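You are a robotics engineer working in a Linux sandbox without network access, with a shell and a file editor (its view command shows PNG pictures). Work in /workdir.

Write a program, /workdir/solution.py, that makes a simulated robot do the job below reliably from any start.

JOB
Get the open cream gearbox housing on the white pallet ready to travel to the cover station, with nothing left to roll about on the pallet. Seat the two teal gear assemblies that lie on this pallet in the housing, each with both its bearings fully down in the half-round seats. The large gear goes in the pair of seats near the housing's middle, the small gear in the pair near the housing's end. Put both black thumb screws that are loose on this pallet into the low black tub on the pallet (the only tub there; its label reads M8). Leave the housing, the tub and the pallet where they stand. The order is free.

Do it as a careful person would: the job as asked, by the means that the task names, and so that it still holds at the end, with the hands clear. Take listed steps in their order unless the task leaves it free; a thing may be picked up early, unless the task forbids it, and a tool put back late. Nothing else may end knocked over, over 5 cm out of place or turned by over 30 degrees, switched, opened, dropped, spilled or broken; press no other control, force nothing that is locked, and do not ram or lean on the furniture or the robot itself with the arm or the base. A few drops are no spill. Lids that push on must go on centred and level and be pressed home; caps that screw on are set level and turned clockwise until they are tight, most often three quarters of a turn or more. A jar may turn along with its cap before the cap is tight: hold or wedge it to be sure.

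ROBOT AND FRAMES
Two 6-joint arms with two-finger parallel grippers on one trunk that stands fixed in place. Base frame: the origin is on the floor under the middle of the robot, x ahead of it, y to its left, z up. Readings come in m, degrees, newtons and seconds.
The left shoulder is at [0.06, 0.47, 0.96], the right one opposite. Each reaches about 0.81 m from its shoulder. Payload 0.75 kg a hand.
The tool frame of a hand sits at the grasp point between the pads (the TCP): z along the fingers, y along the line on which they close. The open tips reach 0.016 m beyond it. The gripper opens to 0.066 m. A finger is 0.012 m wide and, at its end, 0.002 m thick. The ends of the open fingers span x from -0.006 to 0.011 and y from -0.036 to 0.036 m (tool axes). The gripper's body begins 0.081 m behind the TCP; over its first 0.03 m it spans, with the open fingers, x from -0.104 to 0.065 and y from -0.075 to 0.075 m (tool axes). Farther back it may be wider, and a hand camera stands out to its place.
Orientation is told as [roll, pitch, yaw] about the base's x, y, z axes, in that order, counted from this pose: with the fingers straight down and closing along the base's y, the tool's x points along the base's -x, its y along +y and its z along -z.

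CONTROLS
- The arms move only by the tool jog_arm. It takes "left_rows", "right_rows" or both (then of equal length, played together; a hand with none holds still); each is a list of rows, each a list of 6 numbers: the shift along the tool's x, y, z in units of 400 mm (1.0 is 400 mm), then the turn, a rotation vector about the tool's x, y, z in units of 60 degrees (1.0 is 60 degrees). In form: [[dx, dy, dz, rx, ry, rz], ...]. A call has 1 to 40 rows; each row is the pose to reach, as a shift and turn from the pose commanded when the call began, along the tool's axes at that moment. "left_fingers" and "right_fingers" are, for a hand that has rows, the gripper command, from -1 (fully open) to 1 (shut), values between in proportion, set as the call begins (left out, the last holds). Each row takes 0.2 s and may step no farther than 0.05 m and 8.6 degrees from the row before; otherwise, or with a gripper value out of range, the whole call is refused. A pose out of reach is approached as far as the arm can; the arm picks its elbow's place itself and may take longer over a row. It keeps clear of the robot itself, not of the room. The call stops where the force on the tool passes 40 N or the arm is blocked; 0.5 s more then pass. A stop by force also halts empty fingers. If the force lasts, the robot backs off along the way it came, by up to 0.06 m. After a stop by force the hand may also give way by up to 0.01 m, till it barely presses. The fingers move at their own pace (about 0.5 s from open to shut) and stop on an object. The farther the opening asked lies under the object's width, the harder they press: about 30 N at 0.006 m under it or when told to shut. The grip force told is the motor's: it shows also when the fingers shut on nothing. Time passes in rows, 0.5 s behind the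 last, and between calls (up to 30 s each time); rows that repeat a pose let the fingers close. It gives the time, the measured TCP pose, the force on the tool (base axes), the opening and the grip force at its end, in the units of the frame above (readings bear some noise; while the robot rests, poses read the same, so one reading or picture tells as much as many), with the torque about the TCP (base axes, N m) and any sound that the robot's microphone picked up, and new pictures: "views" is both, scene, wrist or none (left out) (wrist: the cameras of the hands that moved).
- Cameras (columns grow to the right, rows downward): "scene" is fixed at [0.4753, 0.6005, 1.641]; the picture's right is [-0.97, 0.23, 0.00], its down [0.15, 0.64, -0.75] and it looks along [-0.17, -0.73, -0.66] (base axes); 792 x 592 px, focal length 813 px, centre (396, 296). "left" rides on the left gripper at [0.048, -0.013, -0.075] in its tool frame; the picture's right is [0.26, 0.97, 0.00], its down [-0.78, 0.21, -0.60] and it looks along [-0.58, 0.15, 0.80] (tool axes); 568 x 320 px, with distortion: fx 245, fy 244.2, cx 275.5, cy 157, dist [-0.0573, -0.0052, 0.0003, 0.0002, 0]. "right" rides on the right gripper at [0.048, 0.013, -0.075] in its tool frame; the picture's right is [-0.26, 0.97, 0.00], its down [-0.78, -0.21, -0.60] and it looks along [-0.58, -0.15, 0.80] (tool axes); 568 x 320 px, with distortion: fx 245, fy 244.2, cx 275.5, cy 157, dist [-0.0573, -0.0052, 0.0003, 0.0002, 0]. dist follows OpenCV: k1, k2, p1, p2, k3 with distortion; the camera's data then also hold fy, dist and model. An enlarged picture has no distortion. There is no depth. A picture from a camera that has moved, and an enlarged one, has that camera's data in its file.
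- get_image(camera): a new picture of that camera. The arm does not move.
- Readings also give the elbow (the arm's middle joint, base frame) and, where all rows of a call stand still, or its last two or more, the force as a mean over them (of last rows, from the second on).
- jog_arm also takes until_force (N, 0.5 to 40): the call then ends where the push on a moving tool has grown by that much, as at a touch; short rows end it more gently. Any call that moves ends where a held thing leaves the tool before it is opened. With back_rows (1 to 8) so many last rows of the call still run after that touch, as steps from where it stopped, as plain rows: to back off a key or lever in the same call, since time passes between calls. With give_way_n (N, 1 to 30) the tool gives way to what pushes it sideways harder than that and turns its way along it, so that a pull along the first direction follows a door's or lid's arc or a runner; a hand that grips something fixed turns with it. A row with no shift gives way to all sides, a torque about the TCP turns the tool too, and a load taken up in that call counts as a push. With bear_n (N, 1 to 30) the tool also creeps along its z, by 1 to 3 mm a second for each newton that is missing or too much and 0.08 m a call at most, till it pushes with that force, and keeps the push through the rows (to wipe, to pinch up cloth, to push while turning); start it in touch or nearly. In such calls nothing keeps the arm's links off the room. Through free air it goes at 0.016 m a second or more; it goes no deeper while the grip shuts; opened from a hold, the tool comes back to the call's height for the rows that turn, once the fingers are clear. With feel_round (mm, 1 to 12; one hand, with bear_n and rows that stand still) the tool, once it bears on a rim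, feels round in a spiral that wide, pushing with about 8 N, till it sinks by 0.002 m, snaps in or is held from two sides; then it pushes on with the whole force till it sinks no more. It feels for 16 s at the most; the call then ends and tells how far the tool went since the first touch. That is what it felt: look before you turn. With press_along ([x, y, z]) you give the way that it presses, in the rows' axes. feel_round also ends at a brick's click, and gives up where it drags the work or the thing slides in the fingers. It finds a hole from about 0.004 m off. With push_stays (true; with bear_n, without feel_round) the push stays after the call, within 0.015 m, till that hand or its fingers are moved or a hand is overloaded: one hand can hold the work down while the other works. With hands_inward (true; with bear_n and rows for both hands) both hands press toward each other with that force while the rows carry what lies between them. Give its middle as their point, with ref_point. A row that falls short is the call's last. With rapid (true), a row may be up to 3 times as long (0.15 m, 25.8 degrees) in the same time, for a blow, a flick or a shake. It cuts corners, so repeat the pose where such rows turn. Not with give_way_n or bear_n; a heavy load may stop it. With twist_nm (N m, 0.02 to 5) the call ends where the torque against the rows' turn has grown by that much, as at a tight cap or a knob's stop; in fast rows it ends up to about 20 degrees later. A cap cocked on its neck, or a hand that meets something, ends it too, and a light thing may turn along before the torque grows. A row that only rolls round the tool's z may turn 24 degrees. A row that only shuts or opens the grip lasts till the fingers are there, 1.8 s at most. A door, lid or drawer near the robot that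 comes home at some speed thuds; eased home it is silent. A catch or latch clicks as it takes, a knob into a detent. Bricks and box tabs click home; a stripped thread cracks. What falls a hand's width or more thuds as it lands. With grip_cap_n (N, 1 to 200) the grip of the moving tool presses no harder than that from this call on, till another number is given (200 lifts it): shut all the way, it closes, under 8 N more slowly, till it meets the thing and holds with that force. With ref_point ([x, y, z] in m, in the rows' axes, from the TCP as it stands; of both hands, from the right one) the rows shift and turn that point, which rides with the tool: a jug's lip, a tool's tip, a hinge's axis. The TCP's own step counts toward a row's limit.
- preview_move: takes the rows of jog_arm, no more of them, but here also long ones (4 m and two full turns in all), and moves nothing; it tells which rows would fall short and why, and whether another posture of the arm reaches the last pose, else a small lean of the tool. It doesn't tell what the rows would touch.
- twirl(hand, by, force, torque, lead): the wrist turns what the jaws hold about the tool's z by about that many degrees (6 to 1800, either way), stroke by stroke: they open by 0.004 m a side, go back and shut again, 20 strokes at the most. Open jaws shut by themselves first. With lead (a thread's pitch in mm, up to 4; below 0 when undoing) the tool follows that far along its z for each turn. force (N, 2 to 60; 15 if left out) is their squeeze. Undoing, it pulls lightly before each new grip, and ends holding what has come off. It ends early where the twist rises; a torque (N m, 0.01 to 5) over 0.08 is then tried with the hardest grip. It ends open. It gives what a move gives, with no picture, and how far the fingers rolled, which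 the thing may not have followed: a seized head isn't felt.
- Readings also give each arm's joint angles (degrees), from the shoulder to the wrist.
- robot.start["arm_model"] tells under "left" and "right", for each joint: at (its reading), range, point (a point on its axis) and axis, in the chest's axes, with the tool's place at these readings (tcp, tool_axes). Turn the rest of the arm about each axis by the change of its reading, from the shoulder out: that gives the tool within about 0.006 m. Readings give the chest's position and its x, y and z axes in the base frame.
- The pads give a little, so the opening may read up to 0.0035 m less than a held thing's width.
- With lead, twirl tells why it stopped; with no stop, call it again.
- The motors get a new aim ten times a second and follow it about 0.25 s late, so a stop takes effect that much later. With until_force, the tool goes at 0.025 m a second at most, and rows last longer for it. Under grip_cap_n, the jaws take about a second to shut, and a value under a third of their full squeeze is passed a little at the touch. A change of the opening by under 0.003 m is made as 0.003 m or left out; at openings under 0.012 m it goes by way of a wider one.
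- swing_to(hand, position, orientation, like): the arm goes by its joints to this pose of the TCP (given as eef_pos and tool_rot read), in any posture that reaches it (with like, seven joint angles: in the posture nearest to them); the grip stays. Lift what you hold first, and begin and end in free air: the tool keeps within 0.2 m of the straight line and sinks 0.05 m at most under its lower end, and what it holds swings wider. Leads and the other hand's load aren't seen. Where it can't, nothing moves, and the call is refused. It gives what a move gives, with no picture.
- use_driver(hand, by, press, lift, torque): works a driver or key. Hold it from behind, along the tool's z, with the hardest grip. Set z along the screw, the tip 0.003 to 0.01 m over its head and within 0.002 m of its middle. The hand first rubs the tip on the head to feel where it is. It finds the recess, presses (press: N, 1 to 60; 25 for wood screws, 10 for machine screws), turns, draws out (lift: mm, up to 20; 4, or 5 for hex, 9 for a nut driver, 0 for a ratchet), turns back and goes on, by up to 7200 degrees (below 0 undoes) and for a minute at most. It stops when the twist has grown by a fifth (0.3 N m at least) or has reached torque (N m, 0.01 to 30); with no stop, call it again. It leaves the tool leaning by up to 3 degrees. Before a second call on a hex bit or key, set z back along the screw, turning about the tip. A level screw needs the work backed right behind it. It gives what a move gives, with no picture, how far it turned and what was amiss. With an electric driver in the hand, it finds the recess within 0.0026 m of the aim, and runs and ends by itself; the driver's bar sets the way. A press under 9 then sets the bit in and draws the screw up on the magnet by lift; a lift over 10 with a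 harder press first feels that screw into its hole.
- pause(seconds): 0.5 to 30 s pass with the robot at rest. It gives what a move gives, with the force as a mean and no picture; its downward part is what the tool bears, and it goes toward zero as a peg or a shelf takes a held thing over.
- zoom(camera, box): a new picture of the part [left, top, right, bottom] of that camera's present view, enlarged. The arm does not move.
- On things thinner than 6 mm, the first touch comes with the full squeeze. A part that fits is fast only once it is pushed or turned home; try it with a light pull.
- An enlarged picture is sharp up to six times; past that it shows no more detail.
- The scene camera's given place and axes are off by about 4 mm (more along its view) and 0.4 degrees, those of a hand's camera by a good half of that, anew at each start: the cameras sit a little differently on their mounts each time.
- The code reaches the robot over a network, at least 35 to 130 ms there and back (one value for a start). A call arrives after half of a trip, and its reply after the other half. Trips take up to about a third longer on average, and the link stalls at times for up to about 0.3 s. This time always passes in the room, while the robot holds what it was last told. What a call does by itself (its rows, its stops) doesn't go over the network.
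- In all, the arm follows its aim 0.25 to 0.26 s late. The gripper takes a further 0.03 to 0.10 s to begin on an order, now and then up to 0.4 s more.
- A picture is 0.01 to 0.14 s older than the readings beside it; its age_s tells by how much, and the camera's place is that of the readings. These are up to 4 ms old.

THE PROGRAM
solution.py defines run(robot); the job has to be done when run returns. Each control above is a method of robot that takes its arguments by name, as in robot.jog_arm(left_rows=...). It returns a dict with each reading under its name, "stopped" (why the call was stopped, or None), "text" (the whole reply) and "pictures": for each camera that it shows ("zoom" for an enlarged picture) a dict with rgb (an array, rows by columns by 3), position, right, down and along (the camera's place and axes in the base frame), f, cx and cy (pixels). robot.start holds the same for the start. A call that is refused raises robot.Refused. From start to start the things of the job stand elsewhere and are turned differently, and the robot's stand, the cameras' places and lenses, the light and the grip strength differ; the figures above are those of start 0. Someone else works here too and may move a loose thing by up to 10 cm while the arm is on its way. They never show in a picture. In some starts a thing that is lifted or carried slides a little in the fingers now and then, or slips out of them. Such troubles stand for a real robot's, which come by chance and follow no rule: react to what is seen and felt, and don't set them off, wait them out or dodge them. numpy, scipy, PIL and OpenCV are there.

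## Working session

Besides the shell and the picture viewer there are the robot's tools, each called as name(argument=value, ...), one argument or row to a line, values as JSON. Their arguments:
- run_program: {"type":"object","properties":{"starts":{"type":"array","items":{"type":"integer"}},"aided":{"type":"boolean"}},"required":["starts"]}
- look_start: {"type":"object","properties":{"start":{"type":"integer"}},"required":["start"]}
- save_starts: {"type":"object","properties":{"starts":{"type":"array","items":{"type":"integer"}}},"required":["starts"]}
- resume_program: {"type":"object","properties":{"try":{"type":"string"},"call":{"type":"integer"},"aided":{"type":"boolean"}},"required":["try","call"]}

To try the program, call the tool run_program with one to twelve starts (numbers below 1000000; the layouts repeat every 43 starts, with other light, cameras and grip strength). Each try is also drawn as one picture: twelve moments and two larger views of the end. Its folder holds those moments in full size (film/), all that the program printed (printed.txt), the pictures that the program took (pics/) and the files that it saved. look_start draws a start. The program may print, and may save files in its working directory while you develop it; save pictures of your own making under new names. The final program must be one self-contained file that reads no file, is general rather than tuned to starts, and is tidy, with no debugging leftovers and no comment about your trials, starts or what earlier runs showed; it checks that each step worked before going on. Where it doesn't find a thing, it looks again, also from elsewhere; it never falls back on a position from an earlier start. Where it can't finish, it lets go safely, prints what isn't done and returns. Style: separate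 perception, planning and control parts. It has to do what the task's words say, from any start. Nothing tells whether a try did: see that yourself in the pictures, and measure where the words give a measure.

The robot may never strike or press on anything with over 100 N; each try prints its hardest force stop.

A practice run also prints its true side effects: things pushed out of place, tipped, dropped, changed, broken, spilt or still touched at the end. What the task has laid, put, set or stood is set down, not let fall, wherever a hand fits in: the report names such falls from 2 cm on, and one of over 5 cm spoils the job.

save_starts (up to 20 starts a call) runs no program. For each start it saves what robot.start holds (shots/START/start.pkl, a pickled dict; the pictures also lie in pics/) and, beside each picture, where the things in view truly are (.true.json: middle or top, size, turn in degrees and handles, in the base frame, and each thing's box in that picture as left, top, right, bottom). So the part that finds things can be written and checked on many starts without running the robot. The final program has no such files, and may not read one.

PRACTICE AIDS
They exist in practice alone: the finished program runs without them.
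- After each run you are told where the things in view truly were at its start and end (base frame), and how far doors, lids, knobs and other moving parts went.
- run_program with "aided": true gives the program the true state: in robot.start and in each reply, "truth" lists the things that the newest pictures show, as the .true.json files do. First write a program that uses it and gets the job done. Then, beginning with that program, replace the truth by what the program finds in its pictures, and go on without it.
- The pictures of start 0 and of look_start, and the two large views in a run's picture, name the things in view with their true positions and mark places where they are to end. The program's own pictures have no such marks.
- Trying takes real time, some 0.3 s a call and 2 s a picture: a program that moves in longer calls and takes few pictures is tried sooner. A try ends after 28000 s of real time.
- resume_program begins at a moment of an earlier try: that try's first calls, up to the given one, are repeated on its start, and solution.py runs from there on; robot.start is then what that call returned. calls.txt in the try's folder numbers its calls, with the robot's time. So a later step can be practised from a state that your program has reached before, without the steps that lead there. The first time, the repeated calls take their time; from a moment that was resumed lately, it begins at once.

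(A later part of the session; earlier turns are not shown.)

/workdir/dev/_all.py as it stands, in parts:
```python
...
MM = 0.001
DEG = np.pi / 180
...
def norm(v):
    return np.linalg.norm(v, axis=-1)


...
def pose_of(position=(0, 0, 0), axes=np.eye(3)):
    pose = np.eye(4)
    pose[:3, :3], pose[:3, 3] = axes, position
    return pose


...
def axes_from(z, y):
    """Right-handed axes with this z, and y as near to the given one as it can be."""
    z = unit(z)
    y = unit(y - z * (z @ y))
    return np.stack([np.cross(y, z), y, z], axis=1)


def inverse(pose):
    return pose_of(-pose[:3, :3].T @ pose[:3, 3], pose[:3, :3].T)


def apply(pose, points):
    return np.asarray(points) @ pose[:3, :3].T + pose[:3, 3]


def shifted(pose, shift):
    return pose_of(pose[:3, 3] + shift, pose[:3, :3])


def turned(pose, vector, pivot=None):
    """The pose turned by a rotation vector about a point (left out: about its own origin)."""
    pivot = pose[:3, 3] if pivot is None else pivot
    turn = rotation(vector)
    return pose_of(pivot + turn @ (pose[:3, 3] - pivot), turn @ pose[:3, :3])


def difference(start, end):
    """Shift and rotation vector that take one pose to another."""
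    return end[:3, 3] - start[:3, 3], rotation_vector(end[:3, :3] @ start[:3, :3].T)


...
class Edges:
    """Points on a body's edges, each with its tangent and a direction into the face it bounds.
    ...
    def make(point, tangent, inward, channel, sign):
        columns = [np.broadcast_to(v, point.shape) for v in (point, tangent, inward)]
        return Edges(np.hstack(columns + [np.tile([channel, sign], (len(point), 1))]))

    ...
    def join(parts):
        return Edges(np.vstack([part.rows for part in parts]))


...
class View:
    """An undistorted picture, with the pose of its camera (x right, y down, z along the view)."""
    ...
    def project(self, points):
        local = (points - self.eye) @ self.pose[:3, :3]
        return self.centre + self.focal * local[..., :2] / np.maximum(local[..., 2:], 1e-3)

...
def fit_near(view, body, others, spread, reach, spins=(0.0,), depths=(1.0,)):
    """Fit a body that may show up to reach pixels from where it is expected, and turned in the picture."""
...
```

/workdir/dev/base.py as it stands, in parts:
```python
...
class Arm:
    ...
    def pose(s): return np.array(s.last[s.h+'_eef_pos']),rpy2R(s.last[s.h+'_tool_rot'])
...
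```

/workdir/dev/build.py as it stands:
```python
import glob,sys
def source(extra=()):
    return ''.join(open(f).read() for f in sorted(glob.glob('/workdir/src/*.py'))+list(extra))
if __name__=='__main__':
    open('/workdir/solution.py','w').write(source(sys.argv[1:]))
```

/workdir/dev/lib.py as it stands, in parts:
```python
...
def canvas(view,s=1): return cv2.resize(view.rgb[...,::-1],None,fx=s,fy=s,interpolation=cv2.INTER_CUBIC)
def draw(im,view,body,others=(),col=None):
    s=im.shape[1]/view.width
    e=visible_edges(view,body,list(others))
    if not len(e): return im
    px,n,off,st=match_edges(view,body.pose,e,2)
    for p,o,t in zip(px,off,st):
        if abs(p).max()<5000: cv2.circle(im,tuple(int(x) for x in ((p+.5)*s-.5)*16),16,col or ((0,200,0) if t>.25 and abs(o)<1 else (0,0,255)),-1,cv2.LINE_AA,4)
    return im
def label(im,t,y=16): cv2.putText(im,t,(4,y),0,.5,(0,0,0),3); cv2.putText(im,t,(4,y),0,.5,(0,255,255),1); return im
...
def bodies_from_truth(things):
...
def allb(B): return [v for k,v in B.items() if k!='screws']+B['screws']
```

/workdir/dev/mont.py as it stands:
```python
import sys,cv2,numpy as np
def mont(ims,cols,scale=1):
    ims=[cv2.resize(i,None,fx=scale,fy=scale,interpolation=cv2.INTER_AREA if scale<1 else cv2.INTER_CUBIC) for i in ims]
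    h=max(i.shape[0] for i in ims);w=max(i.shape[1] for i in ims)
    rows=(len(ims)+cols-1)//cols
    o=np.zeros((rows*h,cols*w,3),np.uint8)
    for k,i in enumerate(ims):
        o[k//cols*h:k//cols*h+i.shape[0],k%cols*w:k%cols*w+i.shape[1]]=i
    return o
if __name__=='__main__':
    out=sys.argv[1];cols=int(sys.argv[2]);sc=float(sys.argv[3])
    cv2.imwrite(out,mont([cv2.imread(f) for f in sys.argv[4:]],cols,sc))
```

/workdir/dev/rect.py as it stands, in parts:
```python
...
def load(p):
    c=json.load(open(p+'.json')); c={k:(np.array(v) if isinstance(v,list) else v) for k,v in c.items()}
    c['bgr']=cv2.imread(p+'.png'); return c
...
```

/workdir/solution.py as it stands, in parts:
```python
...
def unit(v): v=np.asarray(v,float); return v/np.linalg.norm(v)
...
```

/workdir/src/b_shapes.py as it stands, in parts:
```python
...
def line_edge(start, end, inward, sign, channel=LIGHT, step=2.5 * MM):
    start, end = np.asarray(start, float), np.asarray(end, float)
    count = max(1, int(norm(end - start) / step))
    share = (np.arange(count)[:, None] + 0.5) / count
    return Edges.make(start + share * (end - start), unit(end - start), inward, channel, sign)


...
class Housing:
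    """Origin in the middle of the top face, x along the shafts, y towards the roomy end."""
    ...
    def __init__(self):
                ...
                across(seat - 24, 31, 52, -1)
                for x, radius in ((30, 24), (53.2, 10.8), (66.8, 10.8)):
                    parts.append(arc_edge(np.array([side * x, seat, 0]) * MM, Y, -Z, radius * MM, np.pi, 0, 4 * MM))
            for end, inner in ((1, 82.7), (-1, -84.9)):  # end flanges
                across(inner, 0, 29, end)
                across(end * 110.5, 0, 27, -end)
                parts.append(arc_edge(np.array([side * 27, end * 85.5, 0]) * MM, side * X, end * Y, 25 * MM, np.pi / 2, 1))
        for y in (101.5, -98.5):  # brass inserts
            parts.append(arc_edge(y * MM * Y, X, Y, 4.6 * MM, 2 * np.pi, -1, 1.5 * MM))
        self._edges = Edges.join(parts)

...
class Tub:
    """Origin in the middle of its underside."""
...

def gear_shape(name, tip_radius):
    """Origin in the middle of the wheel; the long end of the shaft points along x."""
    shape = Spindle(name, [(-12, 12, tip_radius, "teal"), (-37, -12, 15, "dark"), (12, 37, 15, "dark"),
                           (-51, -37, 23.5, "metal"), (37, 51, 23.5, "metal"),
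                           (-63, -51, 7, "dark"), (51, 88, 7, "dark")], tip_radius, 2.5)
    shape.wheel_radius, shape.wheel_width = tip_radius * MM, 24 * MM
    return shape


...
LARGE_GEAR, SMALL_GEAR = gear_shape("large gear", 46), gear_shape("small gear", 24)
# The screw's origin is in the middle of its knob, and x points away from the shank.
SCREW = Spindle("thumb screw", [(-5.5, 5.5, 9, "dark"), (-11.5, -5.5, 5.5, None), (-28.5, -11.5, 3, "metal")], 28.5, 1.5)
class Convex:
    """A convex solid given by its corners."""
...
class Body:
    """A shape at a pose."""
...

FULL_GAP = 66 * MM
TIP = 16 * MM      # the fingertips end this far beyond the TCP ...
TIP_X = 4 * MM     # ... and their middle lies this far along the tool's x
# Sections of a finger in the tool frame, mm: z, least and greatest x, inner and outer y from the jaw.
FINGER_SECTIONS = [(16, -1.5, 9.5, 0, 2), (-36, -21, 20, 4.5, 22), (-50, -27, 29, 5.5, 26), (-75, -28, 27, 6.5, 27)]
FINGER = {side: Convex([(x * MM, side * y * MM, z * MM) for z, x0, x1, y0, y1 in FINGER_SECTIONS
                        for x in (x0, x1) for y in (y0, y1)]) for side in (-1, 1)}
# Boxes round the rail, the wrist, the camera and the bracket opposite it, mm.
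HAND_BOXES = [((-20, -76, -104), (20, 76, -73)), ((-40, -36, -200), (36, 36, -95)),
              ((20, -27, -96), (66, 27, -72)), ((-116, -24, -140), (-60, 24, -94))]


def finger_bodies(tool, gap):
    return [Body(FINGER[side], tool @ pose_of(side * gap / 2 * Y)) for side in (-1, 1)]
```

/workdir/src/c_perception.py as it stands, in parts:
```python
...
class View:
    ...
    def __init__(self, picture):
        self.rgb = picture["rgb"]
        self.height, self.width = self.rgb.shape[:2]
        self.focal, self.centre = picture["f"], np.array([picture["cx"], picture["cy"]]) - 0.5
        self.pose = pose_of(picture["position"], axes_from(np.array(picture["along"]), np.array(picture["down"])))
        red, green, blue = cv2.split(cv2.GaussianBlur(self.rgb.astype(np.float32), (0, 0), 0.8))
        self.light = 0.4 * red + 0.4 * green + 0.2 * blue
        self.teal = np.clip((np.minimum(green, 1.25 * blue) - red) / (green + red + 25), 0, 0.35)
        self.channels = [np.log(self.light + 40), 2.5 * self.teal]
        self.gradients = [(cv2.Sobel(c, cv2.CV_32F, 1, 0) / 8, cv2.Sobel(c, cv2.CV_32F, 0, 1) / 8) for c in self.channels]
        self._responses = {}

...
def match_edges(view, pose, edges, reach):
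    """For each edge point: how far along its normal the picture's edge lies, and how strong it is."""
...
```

```bash
cd /workdir; python3 - <<'E'
s=open('src/b_shapes.py').read()
a=s.index('def gear_shape'); b=s.index('# The screw\'s origin')
s=s[:a]+'''class Gear(Spindle):
    """Origin in the middle of the wheel; the long end of the shaft points along x."""

    def __init__(self, name, wheel_radius, wheel_width, hub_radius, short_end):
        half = wheel_width / 2
        super().__init__(name, [(-half, half, wheel_radius, "teal"),
                                (-37, -half, hub_radius, "dark"), (half, 37, hub_radius, "dark"),
                                (-51, -37, 23.5, "metal"), (37, 51, 23.5, "metal"),
                                (-short_end, -51, 6.85, "dark"), (51, 88.5, 6.85, "dark")], wheel_radius, 2.5)
        self.wheel_radius, self.wheel_width, self.hub_radius = wheel_radius * MM, wheel_width * MM, hub_radius * MM


HOUSING, TUB = Housing(), Tub()
LARGE_GEAR, SMALL_GEAR = Gear("large gear", 46, 24, 14.25, 66), Gear("small gear", 24, 27, 12.25, 59)
'''+s[b:]
open('src/b_shapes.py','w').write(s)
E
cat > dev/t1.py <<'E'
from lib import *
ims=[]
for s in (4,1,10):
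  T,log=pickle.load(open(f'runs/005_start{s}/log.pkl','rb'))
  B=bodies_from_truth(sum(T.values(),[]))
  for i,l in enumerate(log):
    if l['tag']=='scene': continue
    v=View(l['pic']); tool=pose_of(l['pose'][0],l['pose'][1]); F=finger_bodies(tool,l['gap'])
    b=B[{'small':'small','large':'large'}.get(l['tag'],'housing')]
    oth=[o for o in allb(B) if o is not b]+F
    t=time.time()
    f=fit_near(v,b,oth,[.02]*3+[.1]*3,40,spins=np.array([-6,-3,0,3,6])*DEG,depths=(.94,1,1.06))
    true=b.pose@inverse(f.pose)@tool
    d=difference(tool,true)
    print(s,i,l['hand'][0],l['tag'],'%.2f'%f.share,f.count,d[0]*1e3,d[1]/DEG,'q',np.round(np.array(l['q'])[[0,1,3,4,5,6]]).astype(int),'%.1f'%(time.time()-t))
    if s==1 and i in(2,4,5,8,9,11,12,13,14,16,17,18):
        im=draw(canvas(v,1.1),v,Body(b.shape,f.pose),oth)
        for g in F:
            c=apply(g.pose,g.shape.corners[:12]); 
            cv2.polylines(im,[cv2.convexHull((v.project(c)*1.1).astype(np.int32))],True,(255,128,0),1)
        ims.append(label(im,f'{i} {f.share:.2f}'))
cv2.imwrite('dev/m1.png',mont(ims,3,1))
E
python3 dev/t1.py
```

```text
4 2 l over 0.95 287 [-0.16 -1.18 -1.09] [-2.04  1.2   0.49] q [ 57  32  21   0 127  57] 0.1
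4 3 l small 0.83 296 [-1.39 -5.28  4.35] [-0.    0.65  2.07] q [ 28   8  79  23  80 117] 0.2
4 4 l small 0.85 284 [-0.69 -3.12  2.6 ] [-0.    0.73  2.31] q [ 31  11  85  23  71 116] 0.2
4 5 l small 0.77 231 [ 0.67 -1.94  2.28] [-0.    0.85  2.54] q [ 32  13  87  23  67 116] 0.2
4 6 l small 0.79 288 [-1.89 -5.84  4.18] [-0.    0.46  2.08] q [ 28   9  78  22  80 117] 0.2
4 7 l large 0.79 284 [-0.6  -2.44  8.56] [-0.    0.14  2.41] q [ 11  30  56  47  84 100] 0.2
4 8 l large 0.81 320 [ 1.85 -0.77  7.6 ] [-0.    0.65  2.2 ] q [ 14  35  52  49  80 100] 0.2
4 9 l large 0.79 254 [2.56 0.35 6.01] [-0.    0.89  2.31] q [17 37 55 50 76 99] 0.2
4 10 l large 0.72 284 [ 1.97 -3.07  8.57] [0.   0.62 1.95] q [ 11  28  58  47  84 100] 0.2
4 11 l seatL 0.87 302 [-0.95  2.32  1.66] [-2.74  1.87  1.64] q [ 46  24  55  28  71 134] 0.2
4 12 l seatL 0.90 254 [0.44 1.49 1.71] [-2.41  2.07  1.98] q [ 45  22  66  31  64 128] 0.1
4 13 l seatS 0.87 164 [0.85 1.27 2.72] [-2.01  2.28  1.65] q [ 50  33  50  32  62 133] 0.1
4 14 l seatS 0.85 159 [1.94 0.9  2.34] [-2.03  2.4   1.86] q [ 50  32  57  33  56 129] 0.1
4 15 l seatL 0.90 298 [-0.97  1.6   1.96] [-2.71  1.81  1.65] q [ 45  22  57  28  71 133] 0.1
4 16 r over 0.91 399 [-2.71  7.24  2.11] [-0.42 -2.37 -2.9 ] q [ 54  23  38   0 119  54] 0.1
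4 17 r seatS 0.83 202 [-1.23  7.61  1.3 ] [-1.08 -2.34 -2.38] q [ 41  19  59  15  88 133] 0.1
4 18 r seatS 0.87 159 [-1.77  7.42 -0.17] [-1.37 -2.41 -2.08] q [ 42  18  71  15  78 130] 0.1
4 19 r seatL 0.90 174 [-3.67  6.81  1.7 ] [-1.33 -2.3  -1.91] q [ 43  20  71  28  66 126] 0.1
4 20 r over 0.94 316 [-3.08  6.55  1.57] [-0.39 -2.83 -2.23] q [ 56  14  62   0 104  56] 0.1
1 2 l over 0.87 209 [-0.84  2.1   3.5 ] [ 1.33 -0.52  5.13] q [ 57  31  22   0 126  57] 0.1
1 3 l small 0.72 196 [1.6  5.14 1.12] [-0.    1.8   3.48] q [ 28   8  80  22  79 117] 0.2
1 4 l small 0.72 244 [1.29 2.99 2.15] [0.   1.75 3.1 ] q [ 31  11  84  23  72 116] 0.2
1 5 l small 0.71 227 [0.72 1.85 2.42] [-0.    1.52  2.81] q [ 32  13  86  23  67 116] 0.2
1 6 l small 0.71 219 [1.01 5.21 1.55] [-0.01  1.55  3.45] q [ 28   9  78  22  80 117] 0.2
1 7 l large 0.71 210 [-2.83  3.89 -4.8 ] [0.   3.09 2.6 ] q [ 11  31  56  48  85 100] 0.2
1 8 l large 0.65 240 [-2.29  2.61 -3.76] [-0.    3.4   1.99] q [14 35 54 50 79 99] 0.2
1 9 l large 0.61 200 [-2.14  1.85 -1.79] [-0.    2.72  2.19] q [17 37 54 50 76 98] 0.2
1 10 l large 0.65 213 [-1.1   4.14 -5.24] [0.01 3.59 2.36] q [ 11  28  57  47  84 100] 0.2
1 11 l seatL 0.86 272 [0.41 1.67 1.28] [1.26 1.93 3.  ] q [ 46  23  57  28  70 133] 0.1
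1 12 l seatL 0.85 227 [-0.09  0.02  1.71] [1.74 2.02 2.64] q [ 45  22  67  31  63 128] 0.1
1 13 l seatS 0.82 162 [ 0.49 -0.41  1.93] [2.07 2.64 2.42] q [ 50  34  49  31  62 133] 0.1
1 14 l seatS 0.83 167 [-0.47 -0.61  2.16] [2.01 2.32 2.21] q [ 50  32  57  33  57 130] 0.1
1 15 l seatL 0.83 259 [0.14 1.74 0.85] [1.15 1.87 3.06] q [ 45  22  58  29  71 133] 0.1
1 16 r over 0.92 406 [ 3.5   1.74 -1.71] [0.25 0.43 1.81] q [ 54  23  38   0 119  54] 0.1
1 17 r seatS 0.85 188 [-1.89  1.53 -2.3 ] [ 0.44 -0.91  1.54] q [ 42  19  59  15  89 133] 0.1
1 18 r seatS 0.88 155 [-1.94  0.86 -2.82] [ 0.62 -1.2   1.49] q [ 42  18  70  15  79 130] 0.1
1 19 r seatL 0.90 158 [-1.38  2.01 -1.82] [ 0.4  -1.42  1.06] q [ 43  19  72  28  66 126] 0.1
1 20 r over 0.92 288 [ 2.45  1.29 -2.2 ] [0.41 0.31 1.7 ] q [ 56  14  62   0 104  56] 0.1
10 2 l over 0.93 157 [ 1.26 -8.49 -2.97] [ 0.4  -1.89  0.12] q [ 59  30  24   0 126  59] 0.1
10 3 l small 0.81 269 [-0.24  0.76 -6.41] [ 0.   -2.77 -0.53] q [ 29   9  79  22  79 117] 0.2
10 4 l small 0.75 247 [-0.67 -0.75 -5.94] [-0.   -3.13 -0.93] q [ 31  12  82  22  73 117] 0.2
10 5 l small 0.75 208 [-1.15 -2.01 -6.33] [ 0.01 -3.26 -1.12] q [ 33  14  86  23  67 116] 0.2
10 6 l small 0.82 272 [-0.18  1.03 -6.29] [ 0.   -2.79 -0.56] q [ 29   8  79  22  80 117] 0.2
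10 7 l large 0.78 221 [ -1.8   -0.44 -14.83] [ 0.01 -1.81  0.  ] q [ 11  30  56  47  85 101] 0.2
10 8 l large 0.75 265 [ -3.14  -1.49 -12.62] [-0.   -2.43  0.2 ] q [14 34 54 49 80 99] 0.2
10 9 l large 0.76 227 [ -2.56  -2.61 -11.56] [ 0.   -2.33 -0.  ] q [ 17  38  52  49  77 100] 0.2
10 10 l large 0.76 258 [  0.76  -0.04 -13.94] [-0.   -1.07 -0.42] q [ 12  28  56  47  85 101] 0.2
10 11 l seatL 0.84 255 [-1.86 -8.68 -5.46] [ 0.72 -3.07  0.45] q [ 51  46  16  24  84 146] 0.1
10 12 l seatL 0.86 184 [-2.3  -7.39 -5.94] [ 0.72 -3.34 -0.04] q [ 51  40  35  25  72 140] 0.1
10 13 l seatS 0.86 221 [-2.61 -6.04 -6.96] [ 0.95 -3.26 -0.39] q [ 46  23  67  35  59 126] 0.1
10 14 l seatS 0.88 175 [-2.84 -6.8  -6.74] [ 1.72 -3.12 -0.71] q [ 46  24  72  37  55 122] 0.1
10 15 l seatL 0.87 252 [-2.1  -8.48 -5.53] [ 0.54 -3.16  0.43] q [ 51  46  15  24  85 146] 0.1
10 16 r over 0.90 308 [-2.27 -7.76 -0.7 ] [-0.18  3.46  1.35] q [ 49  11  56   0 113  49] 0.1
10 17 r seatS 0.85 273 [-0.43 -6.14  0.7 ] [0.24 2.55 1.69] q [ 46  30  41  14  94 139] 0.2
10 18 r seatS 0.94 195 [ 0.5  -5.38  0.9 ] [0.41 2.93 1.18] q [ 46  27  57  14  82 136] 0.1
10 19 r seatL 0.87 214 [ 0.53 -2.67  3.45] [1.48 2.33 1.18] q [ 34  10  86  31  67 116] 0.1
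10 20 r over 0.90 212 [-2.87 -6.54 -0.58] [-0.47  3.58  0.64] q [ 52   5  75   0 101  51] 0.1
```

View /workdir/dev/m1.png

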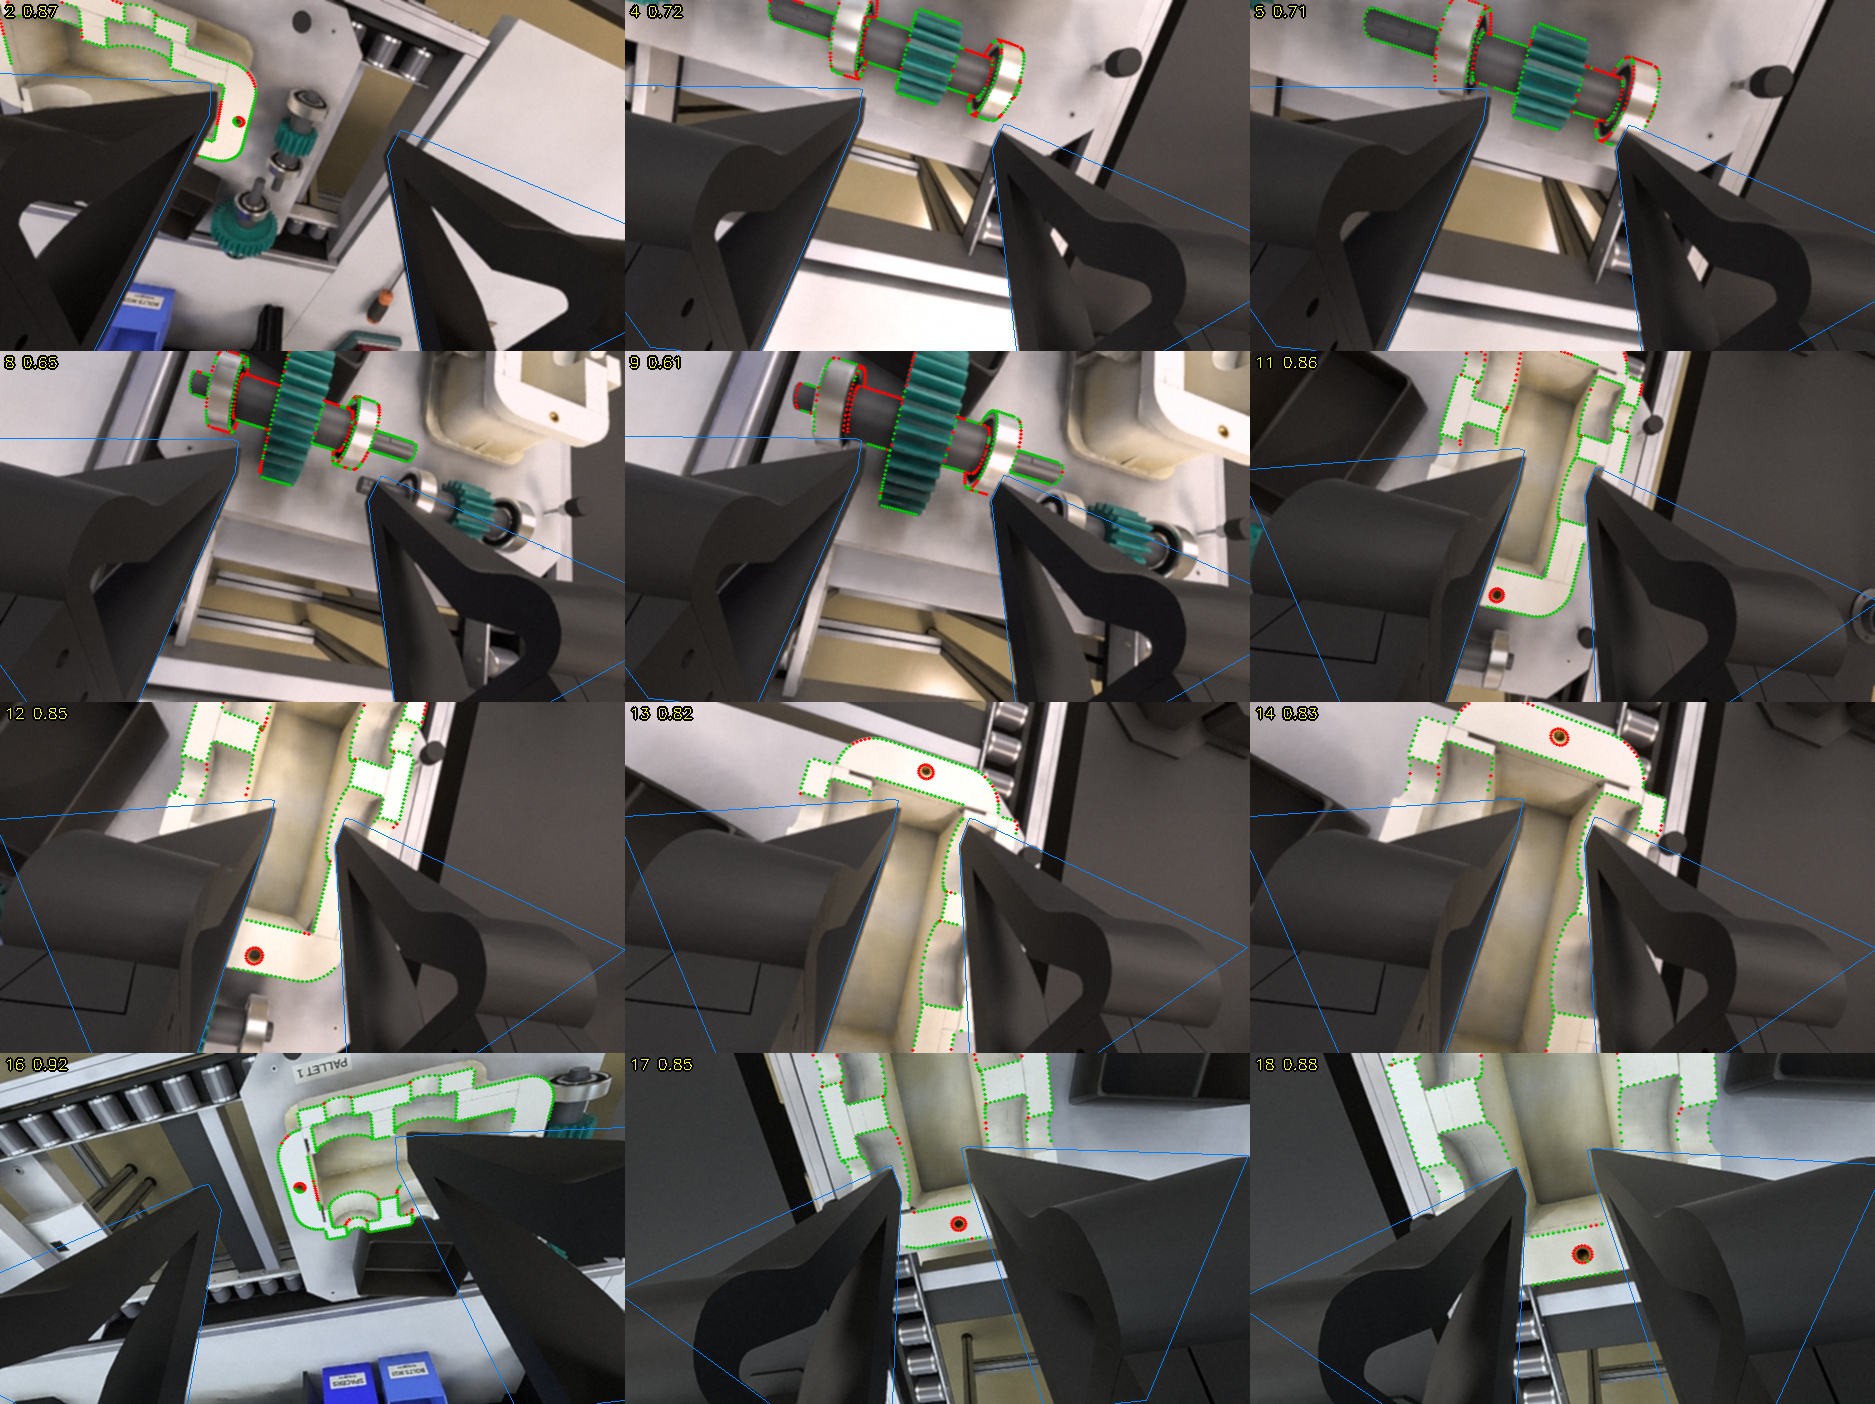

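```bash
cd /workdir
python3 - <<'E'
s=open('src/c_perception.py').read()
s=s.replace('''        self.channels = [np.log(self.light + 40), 2.5 * self.teal]
        self.gradients = [(cv2.Sobel(c, cv2.CV_32F, 1, 0) / 8, cv2.Sobel(c, cv2.CV_32F, 0, 1) / 8) for c in self.channels]
''','''        level = cv2.GaussianBlur(self.light, (0, 0), 6) + 40
        self.gradients = [(cv2.Sobel(channel, cv2.CV_32F, 1, 0) / 8 * gain, cv2.Sobel(channel, cv2.CV_32F, 0, 1) / 8 * gain)
                          for channel, gain in ((self.light, 1 / level), (self.teal, 2.5))]
''')
open('src/c_perception.py','w').write(s)
E
cat > dev/t1.py <<'E'
from lib import *
from scipy.optimize import least_squares
D=[];cams={}
for s in (4,1,10):
  T,log=pickle.load(open(f'runs/005_start{s}/log.pkl','rb'))
  for l in log:
    if l['tag']=='scene': continue
    v=View(l['pic']); tool=pose_of(l['pose'][0],l['pose'][1]); v.pose=inverse(tool)@v.pose
    D.append((v,l['gap'],cams.setdefault((s,l['hand']),len(cams))))
print(D[0][0].pose*[1,1,1,1000],D[0][0].centre,np.std([d[0].pose for d in D[:10]],axis=0)*1000)
def edges(p,gap):
    w,st,so,sb,si,g0,th=p; parts=[]
    for sd in(-1,1):
        def P(x,y,z): return np.array([x,sd*(gap*500+g0+y),z])*MM
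        n=40
        def le(a,b,inw,k): 
            sh=(np.arange(k)[:,None]+.5)/k; return Edges.make(a+sh*(b-a),unit(b-a),inw,0,-1)
        parts+= [le(P(4+w+st*2,th+so*2,14),P(4+w+st*n,th+so*n,16-n),-X,20), le(P(4-w+1,0,16),P(4+w-1,0,16),sd*Y-Z,10), le(P(4-w-sb*2,si*2,14),P(4-w-sb*n,si*n,16-n),sd*Y,20)]
    return Edges.join(parts)
x=np.r_[5.5,.2,.385,.375,.087,0,2,np.zeros(3*len(cams))]; x0=x.copy()
for reach in (14,10,6,4,3,2,2):
    M=[]
    for v,gap,c in D:
        px,n,off,st=match_edges(v,pose_of(x[7+3*c:10+3*c]*MM),edges(x[:7],gap),reach); M.append((px+n*off[:,None],n,(st>.6)*1.))
    def res(x):
        r=[np.sum((v.project(edges(x[:7],gap).point+x[7+3*c:10+3*c]*MM)-m[0])*m[1],1)*m[2] for (v,gap,c),m in zip(D,M)]
        return np.concatenate(r+[x[7:]/1.,(x[:7]-x0[:7])/np.array([.5,.02,.02,.02,.002,.5,.3])])
    o=least_squares(res,x,loss='cauchy',f_scale=reach/4,max_nfev=8); x=o.x
    print(reach,np.round(x[:7],3).tolist(),np.median(np.abs(o.fun[o.fun!=0])))
print(cams,x[7:].reshape(-1,3))
E
python3 dev/t1.py
```

```text
[[   0.26   -0.78   -0.57   47.28]
 [   0.97    0.2     0.15  -12.81]
 [  -0.     -0.6     0.8   -75.4 ]
 [   0.      0.      0.   1000.  ]] [277.3 155.4] [[0.25 0.73 0.94 0.3 ]
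 [0.07 0.62 0.58 0.26]
 [1.07 0.77 0.57 0.17]
 [0.   0.   0.   0.  ]]
14 [4.656, 0.22, 0.399, 0.351, 0.096, 0.087, 3.014] 0.7364390335019743
10 [4.638, 0.217, 0.404, 0.355, 0.098, 0.118, 3.427] 0.6933325737142624
6 [4.739, 0.211, 0.419, 0.352, 0.098, 0.097, 2.942] 0.621141406087284
4 [4.777, 0.209, 0.42, 0.352, 0.098, 0.091, 2.771] 0.5602357928514936
3 [4.825, 0.209, 0.421, 0.35, 0.098, 0.091, 2.575] 0.5199679838260541
2 [4.86, 0.207, 0.427, 0.35, 0.098, 0.085, 2.37] 0.4790864468322271
2 [4.869, 0.207, 0.428, 0.35, 0.098, 0.082, 2.285] 0.47468251580642534
{(4, 'left'): 0, (4, 'right'): 1, (1, 'left'): 2, (1, 'right'): 3, (10, 'left'): 4, (10, 'right'): 5} [[ 2.13  0.46 -2.72]
 [-2.52  0.75  0.24]
 [-4.32  0.97  4.67]
 [ 1.22  0.87 -2.08]
 [ 0.92 -0.76 -1.16]
 [-3.07  0.5   0.72]]
```

```bash
cd /workdir; python3 - <<'E'
s=open('src/b_shapes.py').read()
a=s.index('FULL_GAP ='); 
s=s[:a]+'''FULL_GAP = 66 * MM
TIPS = np.array([4, 0, 16]) * MM  # the point between the fingertips, in the tool frame
# Sections of a finger in the tool frame, mm: z, least and greatest x, inner and outer y from the jaw.
FINGER_SECTIONS = [(16, -0.9, 8.9, 0.1, 2.3), (-24, -14.9, 17.2, 4.0, 19.4), (-36, -20, 20, 5, 24),
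                   (-50, -27, 29, 6, 27), (-75, -28, 27, 6.5, 27)]
# Boxes round the rail, the wrist, the camera and the bracket opposite it, mm.
HAND_BOXES = [((-20, -76, -104), (20, 76, -73)), ((-40, -36, -200), (36, 36, -95)),
              ((20, -27, -96), (66, 27, -72)), ((-116, -24, -140), (-60, 24, -94))]


def finger_corners(sections, side):
    """Corners of each section, in order round it, for the jaw at y = 0."""
    return np.array([[(x0, side * y0, z), (x1, side * y0, z), (x1, side * y1, z), (x0, side * y1, z)]
                     for z, x0, x1, y0, y1 in sections]) * MM


class Fingertips:
    """The outlines of both fingertips as their own hand's camera sees them."""
    radius = 0.1

    def __init__(self, gap):
        parts = []
        for side in (-1, 1):
            tip, back = finger_corners(FINGER_SECTIONS[:2], side) + side * gap / 2 * Y
            parts += [line_edge(tip[2], back[2], -X, -1, step=2 * MM), line_edge(tip[0], back[0], side * Y, -1, step=2 * MM),
                      line_edge(tip[0] + MM * X, tip[1] - MM * X, side * Y - Z, -1, step=0.8 * MM)]
        self._edges = Edges.join(parts)

    def edges(self, eye):
        return self._edges

    def distance(self, points):
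        return np.full(points.shape[:-1], 1.0)


FINGER_PARTS = [(side, Convex(finger_corners(part, side).reshape(-1, 3)))
                for side in (-1, 1) for part in (FINGER_SECTIONS[:3], FINGER_SECTIONS[2:])]


def finger_bodies(tool, gap):
    return [Body(part, tool @ pose_of(side * gap / 2 * Y)) for side, part in FINGER_PARTS]
'''
s=s.replace("4.6 * MM, 2 * np.pi, -1, 1.5 * MM","3.4 * MM, 2 * np.pi, -1, 2 * MM")
open('src/b_shapes.py','w').write(s)
E
cat > src/d_planning.py <<'E'


# ======================================================================================
# Planning
# ======================================================================================

class Kinematics:
    """An arm with its elbow up and a ball wrist."""

    def __init__(self, model, chest):
        point = np.array(model["point"])
        self.shoulder = chest + point[1]
        self.upper, self.fore = norm(point[3] - point[1]), norm(point[5] - point[3])
        self.hand = norm(np.array(model["tcp"]) - point[5])
        self.pitch_limit, self.roll_limit = model["range"][5][1] * DEG, model["range"][6][1] * DEG

    def wrist(self, tool):
        return tool[:3, 3] - self.hand * tool[:3, 2]

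    def spare_reach(self, tool):
        return self.upper + self.fore - norm(self.wrist(tool) - self.shoulder)

    def joint_axes(self, tool):
        """A point on each joint's axis, and the axis, from the shoulder out."""
        wrist = self.wrist(tool)
        line = wrist - self.shoulder
        length = min(norm(line), self.upper + self.fore - MM)
        hinge = unit(np.cross(Z, line))
        lift = np.arccos(np.clip((self.upper ** 2 + length ** 2 - self.fore ** 2) / (2 * self.upper * length), -1, 1))
        elbow = self.shoulder + self.upper * (np.cos(lift) * unit(line) + np.sin(lift) * np.cross(unit(line), hinge))
        forearm = unit(wrist - elbow)
        return (np.array([self.shoulder, self.shoulder, elbow, wrist, wrist, wrist]),
                np.array([Z, hinge, hinge, forearm, unit(np.cross(forearm, tool[:3, 2])), tool[:3, 2]]))

    def jacobian(self, tool):
        points, axes = self.joint_axes(tool)
        return np.hstack([np.cross(axes, tool[:3, 3] - points), axes]).T

    def spare_angle(self, tool):
        """How far the wrist's joints are from their ends and from lying in line."""
        _, (_, hinge, _, forearm, pitch_axis, roll_axis) = self.joint_axes(tool)
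        twist, pitch, roll = np.arccos(np.clip([hinge @ pitch_axis, forearm @ roll_axis, pitch_axis @ tool[:3, 1]], -1, 1))
        return min(self.pitch_limit - pitch, pitch - 10 * DEG, self.roll_limit - roll, 120 * DEG - twist)
E
cat > dev/e3.py <<'E'

import pickle
def tool_of(r,h): return pose_of(r[h+'_eef_pos'],Rotation.from_euler('xyz',r[h+'_tool_rot'],degrees=True).as_matrix()@np.diag([-1.,1,-1]))
class H:
    def __init__(s,robot,h): s.r=robot;s.h=h;s.last=robot.start;s.aim=tool_of(s.last,h)
    def go(s,T,hold=0,**kw):
        d,w=difference(s.aim,T); n=int(max(1,np.ceil(norm(d)/.03),np.ceil(norm(w)/DEG/6)))
        A=s.aim[:3,:3].T
        kw[s.h+'_rows']=[(np.r_[A@d/.4,A@w/DEG/60]*min(1,(k+1)/n)).tolist() for k in range(n+hold)]
        s.last=s.r.jog_arm(**kw); s.aim=T
def face(t,s=1): return axes_from(np.array([0,-s*np.sin(t*DEG),-np.cos(t*DEG)]),np.array([-s,0,0.]))
def run(robot):
    B={t['name']:t for t in robot.start['truth'] if t.get('centre',[0,0])[1]>-.4}
    L=H(robot,'left');R=H(robot,'right')
    R.go(pose_of([.2,-.6,1.15],np.diag([-1.,1,-1])))
    P=pose_of(np.array(B["near housing's output seat"]['top'])+[0,.03,.085],face(42))
    L.go(shifted(P,[-.03,.05,.05]),left_fingers=.25); L.go(P)
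    rng=np.random.default_rng(0); log=[]
    for k in range(60):
        sc=[1,.4,.15][k%3]
        base=P if sc==1 else L.aim
        T=shifted(turned(base,rng.normal(size=3)*.7*DEG*sc),rng.normal(size=3)*.006*sc)
        L.go(T,hold=k%2*2)
        p=robot.zoom(camera='left',box=[50,0,510,259])['pictures']['zoom'] if k<40 else None
        log.append((T,{k:v for k,v in L.last.items() if k.startswith('left') or k=='time_s'},p))
    pickle.dump((robot.start,log),open('log.pkl','wb'))
E
python3 dev/build.py dev/e3.py
```

```text
(no output)
```

run_program(
  starts=[1],
  aided=true,
)

```text
start 1: the program ran to its end; ended at 78 s after 103 calls; force stops 0; side effects: none; picture: runs/006_start1/film.png
truly, at the start (base frame, m): small gear assembly middle [0.423, 0.128, 0.944], turned 180.0 degrees; near housing's input seat top [0.395, -0.093, 0.974], turned 180.0 degrees; large gear assembly middle [0.573, 0.103, 0.966], turned 180.0 degrees; near housing's output seat top [0.395, -0.027, 0.974], turned 180.0 degrees; thumb screw middle [0.303, 0.092, 0.937], turned 170.0 degrees; parts tub middle [0.564, -0.025, 0.946], turned 74.0 degrees; thumb screw middle [0.29, -0.12, 0.937], turned 71.0 degrees; gearbox housing middle [0.395, -0.04, 0.959], turned 180.0 degrees; input shaft middle [0.427, 0.128, 0.944], turned to -0.0 degrees (shut 0.0, open 360.0); track roller middle [0.31, 0.154, 0.88], turned to 0.0 degrees (shut 0.0, open 360.0); track roller middle [0.31, -0.164, 0.88], turned to 0.0 degrees (shut 0.0, open 360.0); track roller middle [0.31, 0.2, 0.88], turned to 0.0 degrees (shut 0.0, open 360.0); track roller middle [0.31, -0.21, 0.88], turned to 0.0 degrees (shut 0.0, open 360.0); track roller middle [0.31, 0.245, 0.88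], turned to 0.0 degrees (shut 0.0, open 360.0); track roller middle [0.31, -0.255, 0.88], turned to 0.0 degrees (shut 0.0, open 360.0); workpiece pallet middle [0.473, -0.007, 0.907], turned 180.0 degrees
truly, at the end (base frame, m): small gear assembly middle [0.423, 0.128, 0.944], turned 180.0 degrees; near housing's input seat top [0.395, -0.093, 0.974], turned 180.0 degrees; large gear assembly middle [0.573, 0.103, 0.966], turned 180.0 degrees; near housing's output seat top [0.395, -0.027, 0.974], turned 180.0 degrees; thumb screw middle [0.303, 0.092, 0.937], turned 170.0 degrees; parts tub middle [0.564, -0.025, 0.946], turned 74.0 degrees; thumb screw middle [0.29, -0.12, 0.937], turned 71.0 degrees; gearbox housing middle [0.395, -0.04, 0.959], turned 180.0 degrees; workpiece pallet middle [0.473, -0.007, 0.907], turned 180.0 degrees; input shaft middle [0.427, 0.128, 0.944], turned to -0.0 degrees (shut 0.0, open 360.0); output shaft middle [0.572, 0.103, 0.966], turned to 0.0 degrees (shut 0.0, open 360.0); track roller middle [0.31, 0.154, 0.88], turned to 0.0 degrees (shut 0.0, open 360.0); track roller middle [0.31, -0.164, 0.88], turned to 0.0 degrees (shut 0.0, open 360.0); gearbox cover middle [0.414, -0.718, 1.029], turned -180.0 degrees; track roller middle [0.31, 0.2, 0.88], turned to 0.0 degrees (shut 0.0, open 360.0); track roller middle [0.31, -0.21, 0.88], turned to 0.0 degrees (shut 0.0, open 360.0)
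truly, parts that move: input shaft turns from 0 (shut) to 360 (open) degrees: -0 at the start, -0 to -0 on the way, -0 at the end; track roller turns from 0 (shut) to 360 (open) degrees: 0 at the start, 0 to 0 on the way, 0 at the end; track roller turns from 0 (shut) to 360 (open) degrees: 0 at the start, 0 to 0 on the way, 0 at the end; track roller turns from 0 (shut) to 360 (open) degrees: 0 at the start, 0 to 0 on the way, 0 at the end; track roller turns from 0 (shut) to 360 (open) degrees: 0 at the start, 0 to 0 on the way, 0 at the end; track roller turns from 0 (shut) to 360 (open) degrees: 0 at the start, 0 to 0 on the way, 0 at the end; track roller turns from 0 (shut) to 360 (open) degrees: 0 at the start, 0 to 0 on the way, 0 at the end; track roller turns from 0 (shut) to 360 (open) degrees: -0 at the start, -0 to -0 on the way, -0 at the end
```

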